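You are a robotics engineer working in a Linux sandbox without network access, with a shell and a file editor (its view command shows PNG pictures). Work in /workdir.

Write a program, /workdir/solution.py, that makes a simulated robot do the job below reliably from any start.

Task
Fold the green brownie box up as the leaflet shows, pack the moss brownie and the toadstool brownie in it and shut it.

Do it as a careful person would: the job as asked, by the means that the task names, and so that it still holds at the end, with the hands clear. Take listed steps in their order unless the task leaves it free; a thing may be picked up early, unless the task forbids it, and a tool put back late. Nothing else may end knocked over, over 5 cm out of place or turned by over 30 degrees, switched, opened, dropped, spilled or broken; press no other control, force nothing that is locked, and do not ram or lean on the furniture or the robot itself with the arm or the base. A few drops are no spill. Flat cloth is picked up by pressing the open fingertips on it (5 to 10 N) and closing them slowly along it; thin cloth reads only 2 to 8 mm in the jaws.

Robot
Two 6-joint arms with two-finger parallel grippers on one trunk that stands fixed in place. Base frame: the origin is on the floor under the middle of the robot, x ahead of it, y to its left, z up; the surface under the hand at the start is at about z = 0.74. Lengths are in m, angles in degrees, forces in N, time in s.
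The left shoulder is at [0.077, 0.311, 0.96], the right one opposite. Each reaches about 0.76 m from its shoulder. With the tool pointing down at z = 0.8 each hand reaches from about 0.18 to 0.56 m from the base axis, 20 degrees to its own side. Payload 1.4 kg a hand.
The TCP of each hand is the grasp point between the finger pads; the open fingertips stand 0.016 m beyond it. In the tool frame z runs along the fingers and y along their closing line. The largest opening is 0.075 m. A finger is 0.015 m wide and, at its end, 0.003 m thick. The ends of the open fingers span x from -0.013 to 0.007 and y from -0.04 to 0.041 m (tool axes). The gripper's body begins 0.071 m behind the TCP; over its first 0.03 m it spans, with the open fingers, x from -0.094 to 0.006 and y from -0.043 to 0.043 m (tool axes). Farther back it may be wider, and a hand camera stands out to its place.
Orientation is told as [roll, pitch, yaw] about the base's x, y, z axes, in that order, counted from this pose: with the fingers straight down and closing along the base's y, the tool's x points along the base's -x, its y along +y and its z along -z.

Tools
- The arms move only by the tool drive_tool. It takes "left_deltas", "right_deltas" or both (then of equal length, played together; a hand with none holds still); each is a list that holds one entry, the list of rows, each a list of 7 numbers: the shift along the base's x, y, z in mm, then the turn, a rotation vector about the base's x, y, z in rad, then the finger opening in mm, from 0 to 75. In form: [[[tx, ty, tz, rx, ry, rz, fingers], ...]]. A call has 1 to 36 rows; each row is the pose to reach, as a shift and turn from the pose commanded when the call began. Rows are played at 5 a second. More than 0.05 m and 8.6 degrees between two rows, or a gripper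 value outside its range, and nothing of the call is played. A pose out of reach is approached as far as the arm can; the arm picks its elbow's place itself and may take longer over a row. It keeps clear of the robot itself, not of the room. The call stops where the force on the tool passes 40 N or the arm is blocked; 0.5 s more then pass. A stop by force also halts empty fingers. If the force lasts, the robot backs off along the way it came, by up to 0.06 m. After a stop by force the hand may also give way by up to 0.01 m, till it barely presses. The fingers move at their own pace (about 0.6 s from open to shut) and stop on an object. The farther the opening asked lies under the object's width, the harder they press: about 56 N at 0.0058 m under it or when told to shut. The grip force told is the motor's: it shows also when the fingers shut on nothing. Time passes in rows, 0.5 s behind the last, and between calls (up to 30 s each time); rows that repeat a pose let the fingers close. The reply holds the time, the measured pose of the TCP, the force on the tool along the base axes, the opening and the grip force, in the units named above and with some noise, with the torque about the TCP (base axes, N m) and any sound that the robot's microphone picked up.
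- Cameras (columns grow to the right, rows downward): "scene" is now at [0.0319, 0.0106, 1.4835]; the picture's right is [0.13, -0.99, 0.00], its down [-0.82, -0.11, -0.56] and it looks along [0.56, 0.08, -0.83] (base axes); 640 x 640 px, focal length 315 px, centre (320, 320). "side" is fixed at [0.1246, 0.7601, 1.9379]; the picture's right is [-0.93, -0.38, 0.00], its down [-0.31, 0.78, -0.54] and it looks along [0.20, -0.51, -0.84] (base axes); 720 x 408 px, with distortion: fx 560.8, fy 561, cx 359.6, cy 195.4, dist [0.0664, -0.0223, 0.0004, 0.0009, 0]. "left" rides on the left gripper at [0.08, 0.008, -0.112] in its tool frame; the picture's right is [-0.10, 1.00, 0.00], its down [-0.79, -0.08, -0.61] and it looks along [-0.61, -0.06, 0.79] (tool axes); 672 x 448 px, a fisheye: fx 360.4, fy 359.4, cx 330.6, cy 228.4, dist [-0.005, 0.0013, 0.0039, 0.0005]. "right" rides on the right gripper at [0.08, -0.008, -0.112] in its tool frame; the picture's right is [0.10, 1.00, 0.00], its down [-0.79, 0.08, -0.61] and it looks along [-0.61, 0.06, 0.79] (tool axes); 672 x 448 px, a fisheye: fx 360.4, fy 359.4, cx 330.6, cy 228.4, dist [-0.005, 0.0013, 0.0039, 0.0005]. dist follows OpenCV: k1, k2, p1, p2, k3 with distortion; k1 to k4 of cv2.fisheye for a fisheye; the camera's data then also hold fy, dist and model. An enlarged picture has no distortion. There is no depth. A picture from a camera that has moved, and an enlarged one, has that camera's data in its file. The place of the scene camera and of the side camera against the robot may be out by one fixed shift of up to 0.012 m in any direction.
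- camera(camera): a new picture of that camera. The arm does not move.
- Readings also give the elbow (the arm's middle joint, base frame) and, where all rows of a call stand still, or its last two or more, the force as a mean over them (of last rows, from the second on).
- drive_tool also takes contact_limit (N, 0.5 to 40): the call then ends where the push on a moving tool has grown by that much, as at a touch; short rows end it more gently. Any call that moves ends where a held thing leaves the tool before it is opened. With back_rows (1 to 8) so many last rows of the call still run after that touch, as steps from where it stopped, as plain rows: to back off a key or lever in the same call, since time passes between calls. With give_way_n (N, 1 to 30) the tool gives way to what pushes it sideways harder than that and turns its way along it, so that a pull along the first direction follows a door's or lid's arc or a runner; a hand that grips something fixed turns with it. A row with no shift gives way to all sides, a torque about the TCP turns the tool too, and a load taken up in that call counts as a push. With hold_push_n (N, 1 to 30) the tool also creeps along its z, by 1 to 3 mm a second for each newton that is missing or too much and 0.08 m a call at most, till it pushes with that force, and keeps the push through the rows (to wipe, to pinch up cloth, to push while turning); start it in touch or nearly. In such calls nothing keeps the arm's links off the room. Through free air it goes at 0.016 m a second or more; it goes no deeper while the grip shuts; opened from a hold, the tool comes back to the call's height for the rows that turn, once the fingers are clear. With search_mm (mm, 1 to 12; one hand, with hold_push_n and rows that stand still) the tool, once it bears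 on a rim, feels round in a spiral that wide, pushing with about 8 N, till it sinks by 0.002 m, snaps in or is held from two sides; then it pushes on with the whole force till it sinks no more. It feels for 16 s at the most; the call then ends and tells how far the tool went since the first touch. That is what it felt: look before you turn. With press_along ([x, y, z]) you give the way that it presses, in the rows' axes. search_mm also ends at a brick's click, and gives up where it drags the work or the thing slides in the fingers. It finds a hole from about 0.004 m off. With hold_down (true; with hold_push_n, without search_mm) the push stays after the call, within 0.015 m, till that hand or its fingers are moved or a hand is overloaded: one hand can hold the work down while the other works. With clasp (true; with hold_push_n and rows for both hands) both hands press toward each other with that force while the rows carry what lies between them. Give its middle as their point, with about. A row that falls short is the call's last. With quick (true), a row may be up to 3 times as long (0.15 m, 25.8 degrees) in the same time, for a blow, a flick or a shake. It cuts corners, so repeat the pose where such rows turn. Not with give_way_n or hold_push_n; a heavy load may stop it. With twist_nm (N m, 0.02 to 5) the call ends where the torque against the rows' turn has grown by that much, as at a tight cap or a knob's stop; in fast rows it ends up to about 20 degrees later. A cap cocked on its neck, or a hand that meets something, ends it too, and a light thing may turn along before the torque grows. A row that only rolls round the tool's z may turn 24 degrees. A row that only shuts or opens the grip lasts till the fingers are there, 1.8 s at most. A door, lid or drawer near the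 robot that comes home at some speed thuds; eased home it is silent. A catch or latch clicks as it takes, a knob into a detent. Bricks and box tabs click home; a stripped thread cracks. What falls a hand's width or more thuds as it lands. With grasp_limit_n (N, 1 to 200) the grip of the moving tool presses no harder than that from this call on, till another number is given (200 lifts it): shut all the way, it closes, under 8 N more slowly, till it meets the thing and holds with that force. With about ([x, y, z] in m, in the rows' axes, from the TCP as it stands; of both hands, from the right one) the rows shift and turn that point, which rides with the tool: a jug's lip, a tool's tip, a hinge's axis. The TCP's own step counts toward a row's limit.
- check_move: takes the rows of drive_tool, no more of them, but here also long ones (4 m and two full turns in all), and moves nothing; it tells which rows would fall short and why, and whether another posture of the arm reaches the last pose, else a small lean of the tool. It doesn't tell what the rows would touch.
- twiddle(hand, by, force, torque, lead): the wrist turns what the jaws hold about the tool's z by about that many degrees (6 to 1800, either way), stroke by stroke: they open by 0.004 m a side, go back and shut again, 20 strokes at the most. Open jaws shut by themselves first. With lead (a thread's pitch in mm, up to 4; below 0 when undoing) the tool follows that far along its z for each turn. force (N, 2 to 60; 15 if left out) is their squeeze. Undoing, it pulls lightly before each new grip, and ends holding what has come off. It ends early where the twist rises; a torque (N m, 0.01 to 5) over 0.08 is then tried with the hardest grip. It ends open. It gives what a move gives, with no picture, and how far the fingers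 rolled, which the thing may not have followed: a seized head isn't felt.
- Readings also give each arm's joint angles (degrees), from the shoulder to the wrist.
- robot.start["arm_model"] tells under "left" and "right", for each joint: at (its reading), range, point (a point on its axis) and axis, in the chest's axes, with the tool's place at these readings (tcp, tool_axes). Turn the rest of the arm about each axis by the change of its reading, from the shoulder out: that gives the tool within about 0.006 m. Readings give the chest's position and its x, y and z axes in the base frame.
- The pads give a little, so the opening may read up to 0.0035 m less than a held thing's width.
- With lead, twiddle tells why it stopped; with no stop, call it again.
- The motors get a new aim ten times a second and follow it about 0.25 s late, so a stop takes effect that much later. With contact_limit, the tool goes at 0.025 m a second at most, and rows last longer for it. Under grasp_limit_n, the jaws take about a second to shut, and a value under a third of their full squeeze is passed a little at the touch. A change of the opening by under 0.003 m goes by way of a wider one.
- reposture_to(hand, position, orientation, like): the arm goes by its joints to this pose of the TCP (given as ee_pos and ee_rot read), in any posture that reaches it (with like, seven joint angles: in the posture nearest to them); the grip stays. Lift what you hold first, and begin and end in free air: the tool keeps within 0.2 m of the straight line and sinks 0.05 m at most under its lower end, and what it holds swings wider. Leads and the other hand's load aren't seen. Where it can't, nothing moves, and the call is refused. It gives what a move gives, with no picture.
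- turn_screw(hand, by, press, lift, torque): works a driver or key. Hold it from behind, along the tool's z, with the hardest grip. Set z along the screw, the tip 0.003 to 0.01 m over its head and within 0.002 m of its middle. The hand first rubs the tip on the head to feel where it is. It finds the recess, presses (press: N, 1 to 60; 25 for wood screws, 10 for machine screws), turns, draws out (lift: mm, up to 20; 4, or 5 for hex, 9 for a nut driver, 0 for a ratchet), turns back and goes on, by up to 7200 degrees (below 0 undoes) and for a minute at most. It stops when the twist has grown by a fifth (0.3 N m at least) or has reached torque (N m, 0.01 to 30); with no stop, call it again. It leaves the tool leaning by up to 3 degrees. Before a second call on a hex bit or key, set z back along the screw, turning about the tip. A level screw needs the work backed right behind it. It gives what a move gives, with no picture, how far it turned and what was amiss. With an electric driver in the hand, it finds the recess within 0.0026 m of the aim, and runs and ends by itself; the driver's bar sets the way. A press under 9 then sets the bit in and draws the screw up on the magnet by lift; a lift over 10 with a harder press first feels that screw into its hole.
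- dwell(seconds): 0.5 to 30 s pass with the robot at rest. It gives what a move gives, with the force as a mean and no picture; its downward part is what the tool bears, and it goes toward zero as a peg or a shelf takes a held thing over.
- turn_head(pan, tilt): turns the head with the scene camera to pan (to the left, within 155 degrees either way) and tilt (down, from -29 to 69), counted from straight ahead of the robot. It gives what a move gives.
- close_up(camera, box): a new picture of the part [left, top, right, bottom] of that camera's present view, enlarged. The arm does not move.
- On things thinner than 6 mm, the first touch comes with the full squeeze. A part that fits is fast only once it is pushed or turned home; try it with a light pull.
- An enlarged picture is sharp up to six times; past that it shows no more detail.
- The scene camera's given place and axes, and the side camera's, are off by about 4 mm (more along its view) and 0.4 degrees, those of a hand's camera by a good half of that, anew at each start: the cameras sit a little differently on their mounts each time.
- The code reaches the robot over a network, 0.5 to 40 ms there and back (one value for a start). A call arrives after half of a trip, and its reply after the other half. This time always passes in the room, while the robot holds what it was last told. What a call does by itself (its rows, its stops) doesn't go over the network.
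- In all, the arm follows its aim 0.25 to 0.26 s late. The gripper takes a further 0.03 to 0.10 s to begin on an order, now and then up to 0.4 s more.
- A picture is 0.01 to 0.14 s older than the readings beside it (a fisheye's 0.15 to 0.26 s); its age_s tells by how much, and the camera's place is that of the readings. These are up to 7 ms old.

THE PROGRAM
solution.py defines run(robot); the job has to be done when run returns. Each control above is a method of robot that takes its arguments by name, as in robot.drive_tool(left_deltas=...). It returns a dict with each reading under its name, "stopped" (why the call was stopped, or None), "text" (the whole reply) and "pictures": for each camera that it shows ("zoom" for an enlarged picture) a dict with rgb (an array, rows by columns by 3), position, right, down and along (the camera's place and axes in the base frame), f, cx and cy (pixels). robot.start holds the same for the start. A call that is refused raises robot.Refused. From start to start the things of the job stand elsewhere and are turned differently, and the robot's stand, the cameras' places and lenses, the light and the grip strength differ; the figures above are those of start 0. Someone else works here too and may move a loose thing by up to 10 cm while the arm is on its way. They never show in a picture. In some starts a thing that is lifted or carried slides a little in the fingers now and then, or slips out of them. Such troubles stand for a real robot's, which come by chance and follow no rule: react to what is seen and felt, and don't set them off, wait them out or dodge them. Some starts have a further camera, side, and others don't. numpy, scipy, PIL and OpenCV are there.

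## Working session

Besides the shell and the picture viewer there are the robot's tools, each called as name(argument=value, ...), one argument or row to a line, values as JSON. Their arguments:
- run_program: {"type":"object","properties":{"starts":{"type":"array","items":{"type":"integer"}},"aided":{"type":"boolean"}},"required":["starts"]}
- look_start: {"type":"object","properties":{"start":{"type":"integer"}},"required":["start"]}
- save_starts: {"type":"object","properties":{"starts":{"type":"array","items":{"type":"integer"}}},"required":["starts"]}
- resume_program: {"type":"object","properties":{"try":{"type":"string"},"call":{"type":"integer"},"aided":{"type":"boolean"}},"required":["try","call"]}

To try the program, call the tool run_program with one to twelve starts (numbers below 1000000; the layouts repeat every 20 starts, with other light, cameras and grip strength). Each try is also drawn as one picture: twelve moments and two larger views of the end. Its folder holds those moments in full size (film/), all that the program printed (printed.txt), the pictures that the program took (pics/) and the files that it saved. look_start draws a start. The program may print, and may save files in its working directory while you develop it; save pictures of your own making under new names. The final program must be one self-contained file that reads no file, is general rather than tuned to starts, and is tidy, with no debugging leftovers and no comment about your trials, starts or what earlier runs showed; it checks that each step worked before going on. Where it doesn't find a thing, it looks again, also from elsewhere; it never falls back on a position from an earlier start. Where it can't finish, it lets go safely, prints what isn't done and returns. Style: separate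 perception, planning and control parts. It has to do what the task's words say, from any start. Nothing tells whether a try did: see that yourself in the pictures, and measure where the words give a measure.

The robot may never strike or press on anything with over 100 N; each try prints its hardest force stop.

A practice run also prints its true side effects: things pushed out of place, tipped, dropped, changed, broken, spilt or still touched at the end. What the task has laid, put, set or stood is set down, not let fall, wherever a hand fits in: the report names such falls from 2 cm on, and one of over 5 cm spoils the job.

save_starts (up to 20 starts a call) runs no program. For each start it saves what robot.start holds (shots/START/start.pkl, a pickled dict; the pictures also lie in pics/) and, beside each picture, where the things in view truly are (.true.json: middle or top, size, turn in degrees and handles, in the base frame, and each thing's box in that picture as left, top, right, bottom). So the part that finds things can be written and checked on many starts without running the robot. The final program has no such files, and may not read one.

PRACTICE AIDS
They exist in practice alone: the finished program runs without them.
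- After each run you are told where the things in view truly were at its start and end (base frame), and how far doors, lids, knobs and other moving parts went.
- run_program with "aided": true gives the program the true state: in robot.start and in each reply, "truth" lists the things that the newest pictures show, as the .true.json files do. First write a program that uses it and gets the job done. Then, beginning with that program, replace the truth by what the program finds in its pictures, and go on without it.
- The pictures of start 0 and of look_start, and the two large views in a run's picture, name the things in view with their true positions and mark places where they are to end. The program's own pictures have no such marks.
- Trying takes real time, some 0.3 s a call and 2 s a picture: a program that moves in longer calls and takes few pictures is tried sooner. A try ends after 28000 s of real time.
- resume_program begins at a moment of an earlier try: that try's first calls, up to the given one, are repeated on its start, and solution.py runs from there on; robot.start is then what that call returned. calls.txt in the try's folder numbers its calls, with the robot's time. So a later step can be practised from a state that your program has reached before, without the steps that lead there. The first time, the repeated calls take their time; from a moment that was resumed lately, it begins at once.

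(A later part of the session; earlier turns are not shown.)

```bash
cd /workdir; ls dev runs; cat dev/core.py dev/ctl.py dev/dbg.py
```

```text
dev:
core.py
ctl.py
dbg.py
e1.py
e2.py
e3.py
e4.py
e5.py
e6.py
e7.py
kin.py
lib0.py
mk.sh
mont.py
util.py

runs:
002_start5
003_start5
004_start2
005_start2
006_start2
007_start13
008_start13
009_start13
010_start13
011_start13
012_start13
013_start13
014_start10
import numpy as np
from scipy.spatial.transform import Rotation

HANDS = ("left", "right")
TOOL_DOWN = np.diag([-1.0, 1.0, -1.0])
UP = np.array([0.0, 0.0, 1.0])


def turn(axis, degrees):
    axis = np.asarray(axis, float)
    return Rotation.from_rotvec(axis / np.linalg.norm(axis) * np.radians(degrees)).as_matrix()


def rotvec(R):
    return Rotation.from_matrix(R).as_rotvec()


def pose(R=np.eye(3), p=(0, 0, 0)):
    T = np.eye(4)
    T[:3, :3], T[:3, 3] = R, p
    return T


def shift(x, y, z):
    return pose(p=(x, y, z))


def inv(T):
    return pose(T[:3, :3].T, -T[:3, :3].T @ T[:3, 3])


def apply(T, points):
    return np.asarray(points, float) @ T[:3, :3].T + T[:3, 3]


def about(point, axis, degrees):
    R = turn(axis, degrees)
    return pose(R, np.asarray(point, float) - R @ np.asarray(point, float))


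def blend(A, B, s):
    w = rotvec(B[:3, :3] @ A[:3, :3].T)
    return pose(Rotation.from_rotvec(w * s).as_matrix() @ A[:3, :3], A[:3, 3] + (B[:3, 3] - A[:3, 3]) * s)


def apart(A, B):
    return np.linalg.norm(A[:3, 3] - B[:3, 3]), np.degrees(np.linalg.norm(rotvec(B[:3, :3] @ A[:3, :3].T)))


SHOULDER = {"left": np.array([60.0, 300.0, 960.0]), "right": np.array([60.0, -300.0, 960.0])}
UPPER_ARM, FOREARM, FOREARM_BEND, WRIST_LINK = 264.0, 252.2, np.arctan2(60, 245), 74.0
WRIST_IN_TOOL = np.array([-44.0, 0.0, -166.3])


def inverse_kinematics(hand, T):
    X, Z = T[:3, 0], T[:3, 2]
    W = apply(T, WRIST_IN_TOOL) - SHOULDER[hand]
    yaw = np.arctan2(W[1], W[0])
    out, side = np.array([np.cos(yaw), np.sin(yaw), 0]), np.array([-np.sin(yaw), np.cos(yaw), 0])
    pitch = np.arctan2(-Z @ out, -Z[2])
    r, z = W @ out - 20 + WRIST_LINK * np.sin(pitch), W[2] + WRIST_LINK * np.cos(pitch)
    span = np.hypot(r, z)
    cosine = (UPPER_ARM ** 2 + span ** 2 - FOREARM ** 2) / (2 * UPPER_ARM * span)
    lift = np.arctan2(r, z) - np.arccos(np.clip(cosine, -1, 1))
    fore = np.arctan2(UPPER_ARM * np.cos(lift) - z, r - UPPER_ARM * np.sin(lift)) + FOREARM_BEND
    rest = np.sin(pitch) * UP - np.cos(pitch) * out
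    roll = np.arctan2(np.cross(rest, X) @ -Z, rest @ X)
    return np.degrees([yaw, lift, fore - lift + np.pi / 2, pitch - fore + np.pi / 2,
                       np.arcsin(np.clip(Z @ side, -1, 1)), roll])


def arm_chain(hand, q):
    """TCP pose, a point on each joint's axis, and these axes."""
    yaw, lift, elbow, bend = np.radians(q[:4])
    out, side = np.array([np.cos(yaw), np.sin(yaw), 0]), np.array([-np.sin(yaw), np.cos(yaw), 0])
    fore = lift + elbow - np.pi / 2
    pitch = fore + bend - np.pi / 2
    S = SHOULDER[hand] + 20 * out
    E = S + UPPER_ARM * (np.sin(lift) * out + np.cos(lift) * UP)
    J = E + FOREARM * (np.cos(fore - FOREARM_BEND) * out - np.sin(fore - FOREARM_BEND) * UP)
    link, normal = -np.sin(pitch) * out - np.cos(pitch) * UP, np.cos(pitch) * out - np.sin(pitch) * UP
    W = J + WRIST_LINK * link
    Z = turn(normal, q[4]) @ link
    X = turn(-Z, q[5]) @ -normal
    R = np.column_stack([X, np.cross(Z, X), Z])
    return (pose(R, W - R @ WRIST_IN_TOOL), np.array([SHOULDER[hand], S, E, J, W, W]),
            np.array([UP, side, side, side, normal, -Z]))


def joint_margin(q):
    return min(q[1] + 88, 118 - q[1], q[2] - 20, 175 - q[2], 88 - abs(q[3]), 88 - abs(q[4]), 118 - abs(q[5]))


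def joint_torques(hand, q, force, point):
    _, pivots, axes = arm_chain(hand, q)
    return np.cross(axes, point - pivots) @ force / 1000


STIFFNESS = np.radians([70.0, 70.0, 70.0, 25.0, 10.0, 10.0])   # N m per degree of lag
DEAD_BAND = np.array([0.35, 1.2, 1.0, 0.9, 0.8, 0.7])
TIP = np.array([0.0, 0.0, 16.0])


class Blocked(Exception):
    pass


class Step:
    """A pose to pass; push is the force that the tool point `at` is to put on the work."""

    def __init__(self, T, gap=None, push=(0, 0, 0), at=TIP, rows=1):
        self.T, self.gap, self.push, self.at, self.rows = T, gap, np.asarray(push, float), np.asarray(at, float), rows


class Arms:
    def __init__(self, robot):
        self.robot, self.reading = robot, robot.start
        self.aim = {h: self.pose(h) for h in HANDS}
        self.jaws = {h: self.gap(h) for h in HANDS}
        self.push = {h: np.zeros(3) for h in HANDS}
        self.band = {h: {1: DEAD_BAND.copy(), -1: -DEAD_BAND} for h in HANDS}
        self.calls = 0

    def call(self, name, **arguments):
        reply = getattr(self.robot, name)(**arguments)
        self.calls += 1
        if "left_ee_pos" in reply:
            self.reading = reply
        return reply

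    def pose(self, hand):
        R = Rotation.from_euler("xyz", self.reading[hand + "_ee_rot"], degrees=True).as_matrix() @ TOOL_DOWN
        return pose(R, 1000 * np.array(self.reading[hand + "_ee_pos"]))

    def gap(self, hand):
        return 1000 * self.reading[hand + "_finger_gap"]

    def force(self, hand):
        return np.array(self.reading[hand + "_contact_force"])

    def _rows(self, hand, steps, pace, spin):
        T, gap, push = self.pose(hand), self.jaws[hand], self.push[hand]
        rest = inverse_kinematics(hand, T)
        low, high = self.band[hand][-1], self.band[hand][1]
        lead = np.clip(inverse_kinematics(hand, self.aim[hand]) - rest, low, high) * (not push.any())
        rows, way, since = [], np.zeros(6), np.zeros(6)
        for step in steps:
            distance, angle = apart(T, step.T)
            count = int(max(step.rows, np.ceil(distance / pace), np.ceil(angle / spin)))
            end_gap = gap if step.gap is None else step.gap
            for s in np.arange(1, count + 1) / count:
                here = blend(T, step.T, s)
                q = inverse_kinematics(hand, here)
                moves = np.abs(q - rest) > 0.12
                since = np.where(moves, since * (np.sign(q - rest) == way) + np.abs(q - rest), since)
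                way = np.where(moves, np.sign(q - rest), way)
                lead = np.where(moves, np.where(q > rest, high, low), lead)
                rest = np.where(moves, q, rest)
                load = joint_torques(hand, q, push + (step.push - push) * s, apply(here, step.at)) / STIFFNESS
                rows.append((arm_chain(hand, q + lead + load)[0], gap + (end_gap - gap) * s))
            T, gap, push = step.T, end_gap, step.push
        self.push[hand] = push
        return rows, way * (since > 0.12)

    def _learn(self, hand, way, before):
        q = inverse_kinematics(hand, self.pose(hand))
        lag = inverse_kinematics(hand, self.aim[hand]) - q
        for j in np.flatnonzero(way):
            side = int(way[j])
            band = self.band[hand][side]
            if abs(q[j] - before[j]) > 0.12 or side * lag[j] > side * band[j]:
                band[j] += 0.6 * (side * np.clip(side * lag[j], 0, 2.2 * DEAD_BAND[j]) - band[j])

    def move(self, pace=30.0, spin=6.0, free=True, options={}, **paths):
        planned = {h: self._rows(h, steps, pace, spin) for h, steps in paths.items()}
        before = {h: inverse_kinematics(h, self.pose(h)) for h in paths}
        reply = self.play({h: rows for h, (rows, _) in planned.items()}, options)
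        for h, (_, way) in planned.items():
            if free and not self.push[h].any():
                self._learn(h, way, before[h])
        return reply

    def play(self, rows, options={}):
        length = max(map(len, rows.values()))
        last, timeline = {h: (self.aim[h], self.jaws[h]) for h in rows}, []
        for k in range(length):
            row = {h: r[min(k, len(r) - 1)] for h, r in rows.items()}
            spans = np.array([apart(last[h][0], row[h][0]) for h in rows])
            parts = int(np.ceil(max(1, (spans / [48.0, 8.3]).max())))
            timeline += [{h: (blend(last[h][0], row[h][0], i / parts), row[h][1]) for h in rows}
                         for i in range(1, parts + 1)]
            last = row
        for start in range(0, len(timeline), 36):
            chunk = timeline[start:start + 36]
            deltas = {h + "_deltas": [[self._delta(h, *row[h]) for row in chunk]] for h in rows}
            reply = self.call("drive_tool", **deltas, **options)
            cut = reply["stopped"] or next((k + ": " + str(reply[k]) for k in reply if "out of reach" in k), None)
            for h in rows:
                self.aim[h], self.jaws[h] = (self.pose(h), self.gap(h)) if cut else chunk[-1][h]
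                if cut:
                    self.push[h] = np.zeros(3)
            if cut:
                raise Blocked(cut)
        return reply

    def _delta(self, hand, T, gap):
        A = self.aim[hand]
        return [*map(float, T[:3, 3] - A[:3, 3]), *map(float, rotvec(T[:3, :3] @ A[:3, :3].T)),
                float(np.clip(gap, 0, 75))]


def fm(v,n=0): return '('+' '.join(f'%.{n}f'%x for x in v)+')'
def tr(r):
    t=r.get('truth',[])
    return t['things'] if isinstance(t,dict) else t
def short(r):
    o=[]
    for t in tr(r):
        if t['name']=='green brownie box': o.insert(0,f"box{fm(np.array(t['centre'])*1000)}y{(t['yaw'])%360-180:.0f}t{t['tilt']}")
        elif t['name'].startswith('green') and abs(t.get('now',0))>0.7: o.append(''.join(w[0] for w in t['name'].split()[3:])+f"={t['now']:.0f}")
    return ' '.join(o)
def true_box(r):
    for t in tr(r):
        if t['name']=='green brownie box': return pose(turn(UP,t['yaw']-180),[t['centre'][0]*1000,t['centre'][1]*1000,740])
def grip(az,tilt,spin): return turn(UP,az)@turn([0,1,0],-tilt)@turn(UP,spin)@TOOL_DOWN
def at(P,R,local=TIP): return pose(R,np.array(P,float)-R@np.array(local,float))
class Spy:
    def __init__(s,a): s.a=a; s.cam={}
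    def zoom(s,P,half=60,cam='side'):
        if cam not in s.cam: s.cam[cam]=s.a.call('camera',camera=cam)['pictures'][cam]
        p=s.cam[cam]; d=np.array(P)/1000-p['position']; z=d@p['along']
        u,v=p['cx']+p['f']*(d@p['right'])/z, p['cy']+p['f']*(d@p['down'])/z; H,W=p['rgb'].shape[:2]
        u=int(np.clip(u,half,W-half)); v=int(np.clip(v,half,H-half))
        return s.a.call('close_up',camera=cam,box=[u-half,v-half,u+half,v+half])
```

```bash
cd /workdir; cat dev/e7.py; cat dev/e6.py; cat dev/mk.sh dev/mont.py dev/util.py
```

```text
import pickle
def run(robot):
    a=Arms(robot); B=true_box(robot.start); L=[]
    for h,P,Rs in (('right',[0,-20,3],[grip(0,0,90),grip(0,30,90),grip(60,35,0),grip(130,30,0)]),('left',[0,50,3],[grip(-60,35,0),grip(-100,30,90),grip(-30,20,0)])):
        for R in Rs:
            try:
                a.move(**{h:[Step(B@shift(0,0,100)@at(P,R),0),Step(B@shift(0,0,20)@at(P,R),0)]})
                a.move(**{h:[Step(B@shift(0,0,-3)@at(P,R),0,rows=4)]},free=False)
                T=a.pose(h)
                for f in (0,8,16,24):
                    a.move(**{h:[Step(T,0,push=[0,0,-f],rows=3)]},free=False)
                    L.append((h,a.aim[h],a.pose(h),a.force(h),np.array(a.reading[h+'_moment'])))
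                    print(h,f,fm(a.pose(h)[:3,3]-T[:3,3]),fm(a.force(h)),fm(inverse_kinematics(h,a.aim[h])-inverse_kinematics(h,a.pose(h)),1))
                a.move(**{h:[Step(T,0,rows=2),Step(shift(0,0,100)@T)]})
            except Blocked as e: print(e)
        if h=='right': a.move(right=[Step(at([300,-350,950],grip(0,0,0)))])
    pickle.dump(L,open('log.pkl','wb'))
def run(robot):
    a=Arms(robot); B=true_box(robot.start); spy=Spy(a); h='right'
    def look(tag,pic=True):
        T=inv(B)@a.pose(h); g=a.gap(h)/2
        r=spy.zoom(apply(B,[-60,0,30])) if pic else {}
        print(a.calls,tag,fm(apply(T,[0,s*g,16]),1),fm(apply(T,[0,-s*g,16]),1),'F',fm(a.force(h)),'My',a.reading[h+'_moment'][1],'gap %.1f'%(2*g),a.reading[h+'_grip_force'],short(r))
    R=grip(0,1,90); s=np.sign(R[0,1]); tout=[0,-s*37.5,16]; ey=B[:3,1]
    a.move(right=[Step(B@at([-141,0,120],R,tout)),Step(B@at([-141,0,25],R,tout))]); look('25',0)
    for z in (14,8,4):
        a.move(right=[Step(B@at([-141,0,z],R,tout))],free=z>5); look(z,0)
    T=B@at([-141,0,0],R,tout)
    a.move(right=[Step(T,push=[0,0,-22],rows=4)]); look('down',0)
    T=a.pose(h)
    for k in range(9):
        M=np.array(a.reading['right_moment'])-np.cross(T[:3,2]*.016,a.force(h))
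        if M@ey<-0.1: break
        A=a.aim[h]; a.play({h:[(about(apply(A,TIP),ey,0.8)@A,75)]}); look(k,0)
    a.play({h:[(a.aim[h],55)]*6},dict(grasp_limit_n=12)); look('shut',0)
    T=a.pose(h); tin=[0,s*a.gap(h)/2,16]; piv=apply(T,tin)
    a.move(right=[Step(about(piv,ey,d)@T,push=[0,0,-22],at=tin) for d in range(3,28,3)]); look('rolled')
    a.play({h:[(a.aim[h],75)]*3}); look('open')
    R=grip(0,30,90); RL=grip(-60,35,0); tout=[0,-s*39,16]
    a.move(right=[Step(shift(0,0,40)@a.pose(h)),Step(B@at([-160,-40,40],R,tout))])
    a.move(left=[Step(B@at([45,100,190],RL),0),Step(B@at([45,50,30],RL))],right=[Step(B@at([-150,-40,12],R,tout))])
    a.move(left=[Step(B@at([45,50,18],RL))],right=[Step(B@at([-145,-40,4],R,tout))])
    a.move(left=[Step(B@at([45,50,9],RL),push=[0,0,-20],rows=5)]); look('held')
    def arc(d,r=48): return Step(B@at([-71.5-r*np.cos(np.radians(d)),-40,r*np.sin(np.radians(d))],R,tout))
    a.move(pace=6,right=[arc(5,52)]); look('under')
    last=5
    for top,wait in ((30,0),(45,0),(60,0),(90,0),(90,20),(120,0),(140,0)):
        a.move(pace=8,right=[arc(d) for d in np.linspace(last,top,6)]); look(top)
        if wait: a.call('dwell',seconds=wait); look('waited')
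        last=max(top-50,5)
        a.move(pace=8,right=[arc(d) for d in np.linspace(top,last,6)]); look('back')
    a.call('dwell',seconds=25); look('wait')
#!/bin/sh
cd /workdir/dev; cat "$@" > ../solution.py
import sys,glob,numpy as np
from PIL import Image, ImageDraw
# mont.py run pattern cols size [first last]
run,pat,cols,size=sys.argv[1],sys.argv[2],int(sys.argv[3]),int(sys.argv[4])
d=sorted(glob.glob(f'runs/{run}*'))[-1] if run!='last' else sorted(glob.glob('runs/*'))[-1]
fs=sorted(sum([glob.glob(f'{d}/pics/*{p}*.png') for p in pat.split(',')],[]))
if len(sys.argv)>5: fs=[f for f in fs if int(sys.argv[5])<=int(f.split('/')[-1].split('_')[0])<=int(sys.argv[6])]
ims=[]
for f in fs:
    I=Image.open(f).convert('RGB'); a=np.array(I).astype(float); a=255*np.clip(a/np.percentile(a,99),0,1)**0.8
    I=Image.fromarray(a.astype(np.uint8)); I=I.resize((size,size*I.height//I.width),Image.LANCZOS)
    ImageDraw.Draw(I).text((3,3),f.split('/')[-1][:-4],fill='red'); ims.append(I)
h=max(i.height for i in ims)
M=Image.new('RGB',(cols*size,h*((len(ims)+cols-1)//cols)))
for k,I in enumerate(ims): M.paste(I,(k%cols*size,k//cols*h))
M.save('tmp/m.png'); print(d,len(ims))
import json, numpy as np, cv2, pickle, glob
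from PIL import Image, ImageDraw
def load(path):
    p=json.load(open(path.replace('.png','.json')))
    for k in ('position','right','down','along','dist'):
        if k in p: p[k]=np.array(p[k])
    p['rgb']=np.array(Image.open(path).convert('RGB'))
    return p
def project(p,P):
    d=np.asarray(P,float)-p['position']
    x=d@p['right'];y=d@p['down'];z=d@p['along']
    m=p.get('model')
    if m=='fisheye':
        r=np.hypot(x,y)+1e-12; th=np.arctan2(r,z); k=p['dist']
        t=th*(1+k[0]*th**2+k[1]*th**4+k[2]*th**6+k[3]*th**8)
        a,b=x/r*t,y/r*t
    else:
        a,b=x/z,y/z
        if m=='radial':
            k=p['dist'];r2=a*a+b*b;s=1+k[0]*r2+k[1]*r2*r2+k[4]*r2**3
            a,b=a*s+2*k[2]*a*b+k[3]*(r2+2*a*a), b*s+k[2]*(r2+2*b*b)+2*k[3]*a*b
    return np.stack([p['cx']+p['f']*a,p['cy']+p.get('fy',p['f'])*b],-1)
```

```bash
cd /workdir; dev/mk.sh core.py ctl.py dbg.py e7.py; ls start0 start0/pics; ls shots/13 shots/13/pics
```

```text
start0:
pics

start0/pics:
000_left.json
000_left.png
000_right.json
000_right.png
000_scene.json
000_scene.png
000_side.json
000_side.png
shots/13:
pics
start.pkl

shots/13/pics:
000_left.json
000_left.png
000_left.true.json
000_right.json
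000_right.png
000_right.true.json
000_scene.json
000_scene.png
000_scene.true.json
000_side.json
000_side.png
000_side.true.json
```

run_program(
  starts=[13],
  aided=true,
)

```text
start 13: the program ran to its end; ended at 78 s after 44 calls; force stops 0; side effects: none; picture: runs/015_start13/film.png
truly, at the start (base frame, m): green brownie box middle [0.447, -0.144, 0.741], turned 179.0 degrees; moss brownie middle [0.452, 0.139, 0.758], turned -88.0 degrees; green brownie box inside top [0.447, -0.145, 0.743], turned 179.0 degrees; toadstool brownie middle [0.572, 0.142, 0.758], turned -88.0 degrees; green brownie box right side middle [0.344, -0.141, 0.741], turned to -0.0 degrees (shut 90.0, open 0.0); green brownie box right back ear middle [0.342, -0.239, 0.741], turned to 0.0 degrees (shut 90.0, open 0.0); green brownie box back wall middle [0.445, -0.247, 0.741], turned to -0.0 degrees (shut 90.0, open 0.0); cottage door middle [0.458, 0.422, 0.775], turned -90.0 degrees; wafer ridge roll middle [0.348, 0.37, 0.76], turned 0.0 degrees; green brownie box right front ear middle [0.347, -0.043, 0.741], turned to -0.0 degrees (shut 90.0, open 0.0); marble wafer board middle [0.348, 0.37, 0.748], turned -90.0 degrees; green brownie box right lid wing middle [0.352, -0.346, 0.741], turned to 0.0 degrees (shut 90.0, open 0.0); forked fir half middle [0.508, 0.412, 0.788], turned -90.0 degrees; green brownie box front wall middle [0.45, -0.04, 0.741], turned to -0.0 degrees (shut 90.0, open 0.0); green brownie box lid middle [0.442, -0.345, 0.741], turned to -0.0 degrees (shut 90.0, open 0.0); green brownie box left side middle [0.55, -0.146, 0.741], turned to -0.0 degrees (shut 90.0, open 0.0)
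truly, at the end (base frame, m): green brownie box middle [0.454, -0.144, 0.741], turned 178.0 degrees; moss brownie middle [0.452, 0.139, 0.758], turned -88.0 degrees; green brownie box inside top [0.454, -0.146, 0.743], turned 178.0 degrees; toadstool brownie middle [0.572, 0.142, 0.758], turned -88.0 degrees; green brownie box front wall middle [0.458, -0.041, 0.742], turned to 0.0 degrees (shut 90.0, open 0.0); green brownie box wall top middle [0.459, -0.006, 0.742], turned to -0.0 degrees (shut 90.0, open 0.0); green brownie box right front ear middle [0.354, -0.043, 0.742], turned to 0.0 degrees (shut 90.0, open 0.0); green brownie box right side middle [0.351, -0.14, 0.742], turned to 0.0 degrees (shut 90.0, open 0.0); green brownie box inner wall middle [0.46, 0.029, 0.742], turned to -0.0 degrees (shut 90.0, open 0.0); green brownie box left front ear middle [0.56, -0.05, 0.742], turned to 0.0 degrees (shut 90.0, open 0.0); green brownie box left side middle [0.557, -0.148, 0.742], turned to 0.0 degrees (shut 90.0, open 0.0); green brownie box back wall middle [0.45, -0.247, 0.742], turned to 0.0 degrees (shut 90.0, open 0.0); green brownie box right back ear middle [0.347, -0.238, 0.742], turned to 0.1 degrees (shut 90.0, open 0.0); green brownie box left back ear middle [0.553, -0.245, 0.742], turned to 0.1 degrees (shut 90.0, open 0.0); green brownie box right lid wing middle [0.356, -0.345, 0.742], turned to 0.0 degrees (shut 90.0, open 0.0); marble brownie board middle [0.512, 0.14, 0.744], turned -88.0 degrees
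truly, parts that move: green brownie box right side turns from 90 (shut) to 0 (open) degrees: -0 at the start, -0 to -0 on the way, 0 at the end; green brownie box right back ear turns from 90 (shut) to 0 (open) degrees: 0 at the start, 0 to 0.1 on the way, 0.1 at the end; green brownie box back wall turns from 90 (shut) to 0 (open) degrees: -0 at the start, -0 to 0.1 on the way, 0 at the end; green brownie box right front ear turns from 90 (shut) to 0 (open) degrees: -0 at the start, -0 to -0 on the way, 0 at the end; green brownie box right lid wing turns from 90 (shut) to 0 (open) degrees: 0 at the start, 0 to 0 on the way, 0 at the end; green brownie box front wall turns from 90 (shut) to 0 (open) degrees: -0 at the start, -0 to -0 on the way, 0 at the end; green brownie box lid turns from 90 (shut) to 0 (open) degrees: -0 at the start, -0 to -0 on the way, -0 at the end; green brownie box left side turns from 90 (shut) to 0 (open) degrees: -0 at the start, -0 to -0 on the way, 0 at the end
right 0 (-0 0 0) (-2 -0 4) (-0.3 1.4 -0.1 -1.4 -0.8 0.5)
right 8 (-1 0 -1) (-1 -0 11) (-0.3 3.8 1.0 -1.7 0.9 0.6)
right 16 (-2 2 -2) (-3 -1 16) (-0.2 4.8 2.3 -0.7 2.5 0.1)
right 24 (-2 0 -3) (-2 2 20) (-0.4 6.0 2.6 -0.3 4.3 0.1)
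right 0 (1 0 0) (0 -1 3) (0.1 1.0 0.5 -1.1 -0.4 -0.4)
right 8 (-1 0 -2) (-2 -1 15) (0.2 3.3 1.5 4.1 4.1 -1.3)
right 16 (-1 -0 -3) (-2 -0 13) (0.1 3.7 1.5 5.4 5.8 -2.0)
right 24 (-4 0 -5) (-2 -0 23) (-0.1 6.1 2.8 6.9 9.3 -2.8)
right 0 (1 0 0) (-1 -1 5) (0.2 0.8 0.7 -1.8 0.5 -0.4)
right 8 (0 -1 -2) (-2 -2 15) (0.2 3.2 1.9 0.3 -2.5 -0.5)
right 16 (-0 -2 -2) (-2 -0 13) (0.1 3.8 2.2 5.2 -2.8 1.0)
right 24 (-3 -3 -5) (-3 -0 24) (0.2 6.2 3.6 6.6 -4.9 0.8)
right hand out of reach, approached as far as the arm can: row 13 (row 13: joint 6 at its end (1 is at the shoulder); short by 0.023 m and 3.0 degrees)
left 0 (1 -1 0) (-8 7 3) (0.2 1.2 -0.8 -1.2 0.7 -0.5)
left 8 (-0 -0 -2) (1 -2 14) (0.3 4.5 2.4 3.5 1.4 -0.4)
left 16 (-1 -0 -3) (0 -1 15) (0.1 5.6 2.9 5.5 1.4 0.0)
left 24 (-3 2 -6) (-6 5 26) (0.4 9.2 4.0 8.4 2.1 0.0)
left 0 (0 -0 0) (-2 2 2) (-0.2 1.7 -1.0 -0.2 -0.7 0.6)
left 8 (-0 1 -3) (1 -0 12) (-0.2 4.6 2.4 -0.2 3.4 -0.4)
left 16 (1 2 -4) (8 -5 14) (-0.1 5.4 3.2 0.2 7.9 -1.8)
left 24 (-2 3 -7) (6 -3 21) (-0.2 7.9 4.9 1.5 12.1 -2.1)
left 0 (0 0 0) (-3 3 5) (-0.2 1.6 0.5 -1.5 0.6 -0.5)
left 8 (-0 1 -2) (0 0 12) (-0.2 5.1 2.0 -0.4 0.5 -0.4)
left 16 (-2 1 -3) (-6 6 16) (0.0 6.5 2.6 2.9 -0.3 0.6)
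left 24 (-2 4 -7) (2 -2 27) (-0.1 9.4 5.9 0.9 0.2 0.1)
```

View /workdir/start0/pics/000_scene.png

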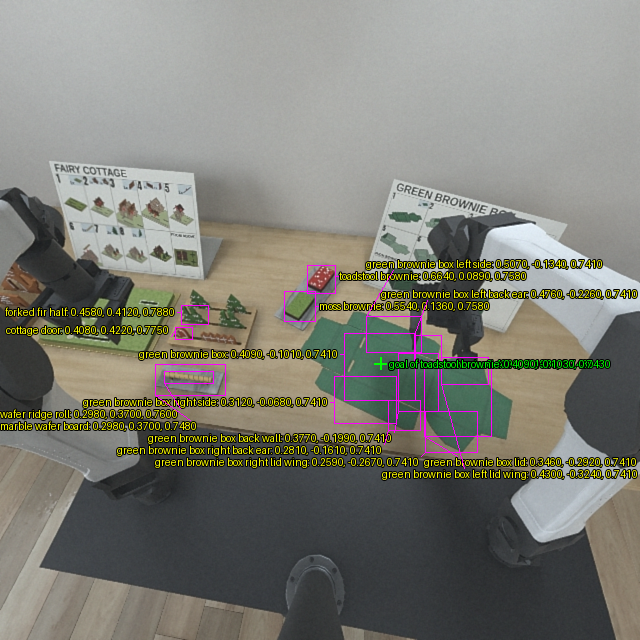

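```bash
cd /workdir; ls tmp runs/002_start5/pics runs/003_start5/pics | head -80
```

```text
runs/002_start5/pics:
000_left.json
000_left.png
000_right.json
000_right.png
000_scene.json
000_scene.png
000_side.json
000_side.png
002_scene.json
002_scene.png
003_zoom.json
003_zoom.png
004_zoom.json
004_zoom.png
005_zoom.json
005_zoom.png
006_zoom.json
006_zoom.png
007_zoom.json
007_zoom.png
009_scene.json
009_scene.png
010_zoom.json
010_zoom.png
011_zoom.json
011_zoom.png
012_zoom.json
012_zoom.png
013_zoom.json
013_zoom.png

runs/003_start5/pics:
000_left.json
000_left.png
000_right.json
000_right.png
000_scene.json
000_scene.png
000_side.json
000_side.png
003_scene.json
003_scene.png
004_zoom.json
004_zoom.png
005_side.json
005_side.png
006_zoom.json
006_zoom.png
008_zoom.json
008_zoom.png
009_zoom.json
009_zoom.png
012_zoom.json
012_zoom.png
013_zoom.json
013_zoom.png
015_zoom.json
015_zoom.png
016_zoom.json
016_zoom.png
019_zoom.json
019_zoom.png
020_zoom.json
020_zoom.png
022_zoom.json
022_zoom.png
023_zoom.json
023_zoom.png
026_zoom.json
026_zoom.png
027_zoom.json
027_zoom.png
029_zoom.json
029_zoom.png
030_zoom.json
030_zoom.png

tmp:
blank.png
```

```bash
cd /workdir; python3 dev/mont.py 003 zoom 4 400 8 30; cp tmp/m.png tmp/leaf.png; ls tmp
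```

```text
runs/003_start5 14
blank.png
leaf.png
m.png
m0.png
m12.png
m18.png
m6.png
rect.png
rect_raw.png
```

View /workdir/tmp/leaf.png

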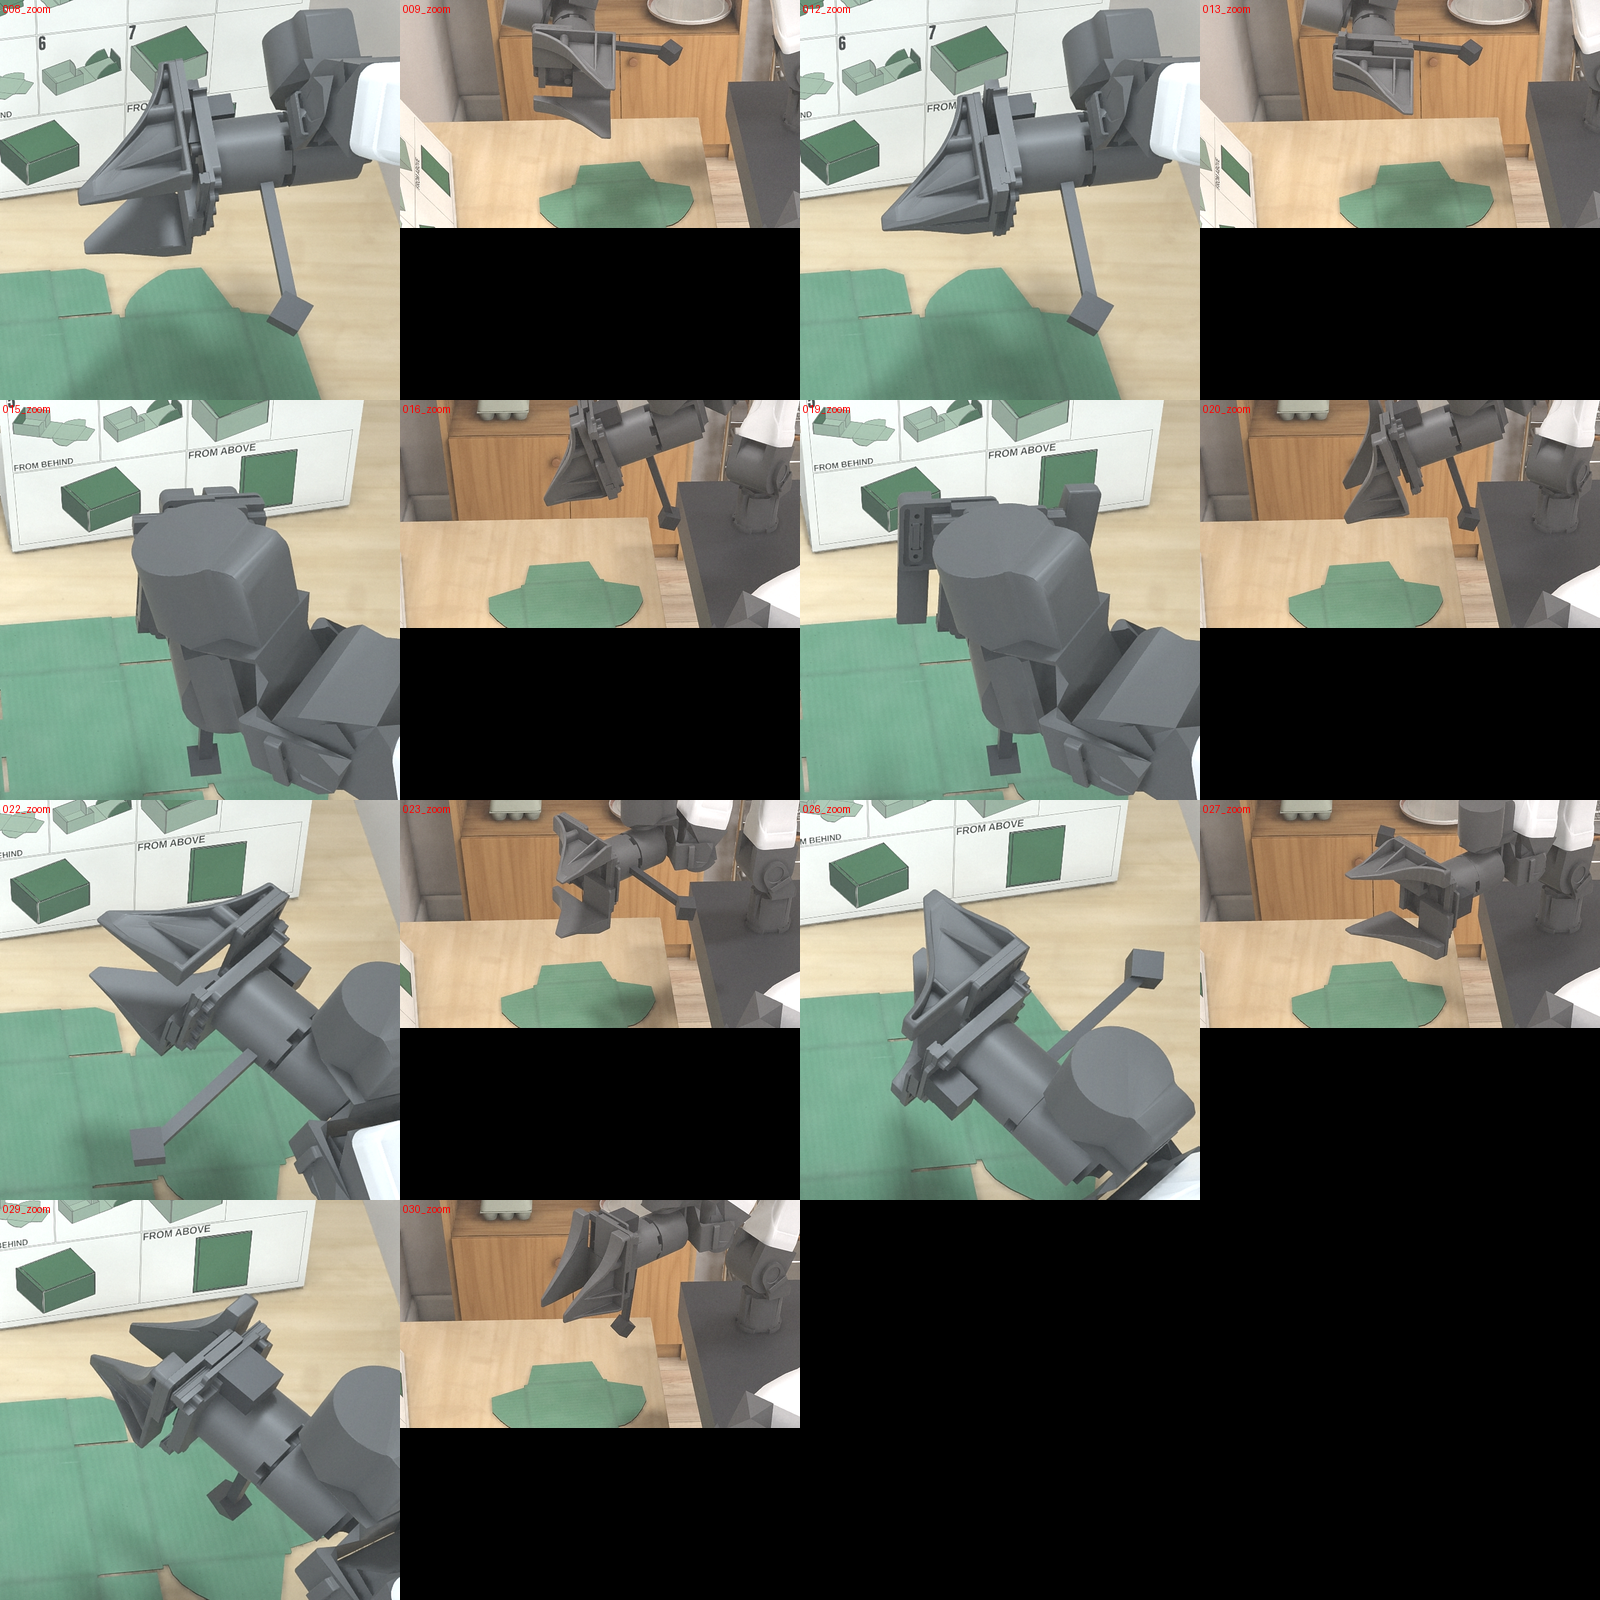

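View /workdir/tmp/blank.png

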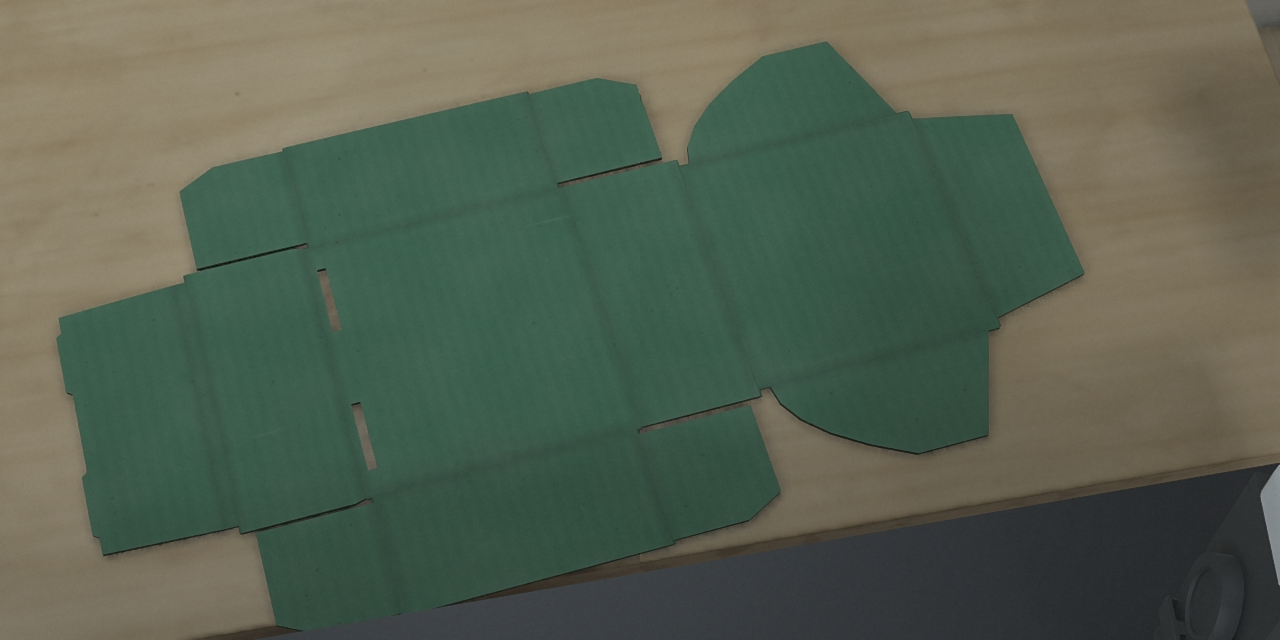

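```bash
cd /workdir; python3 dev/mont.py 002 zoom 3 520 3 13
```

```text
runs/002_start5 9
```

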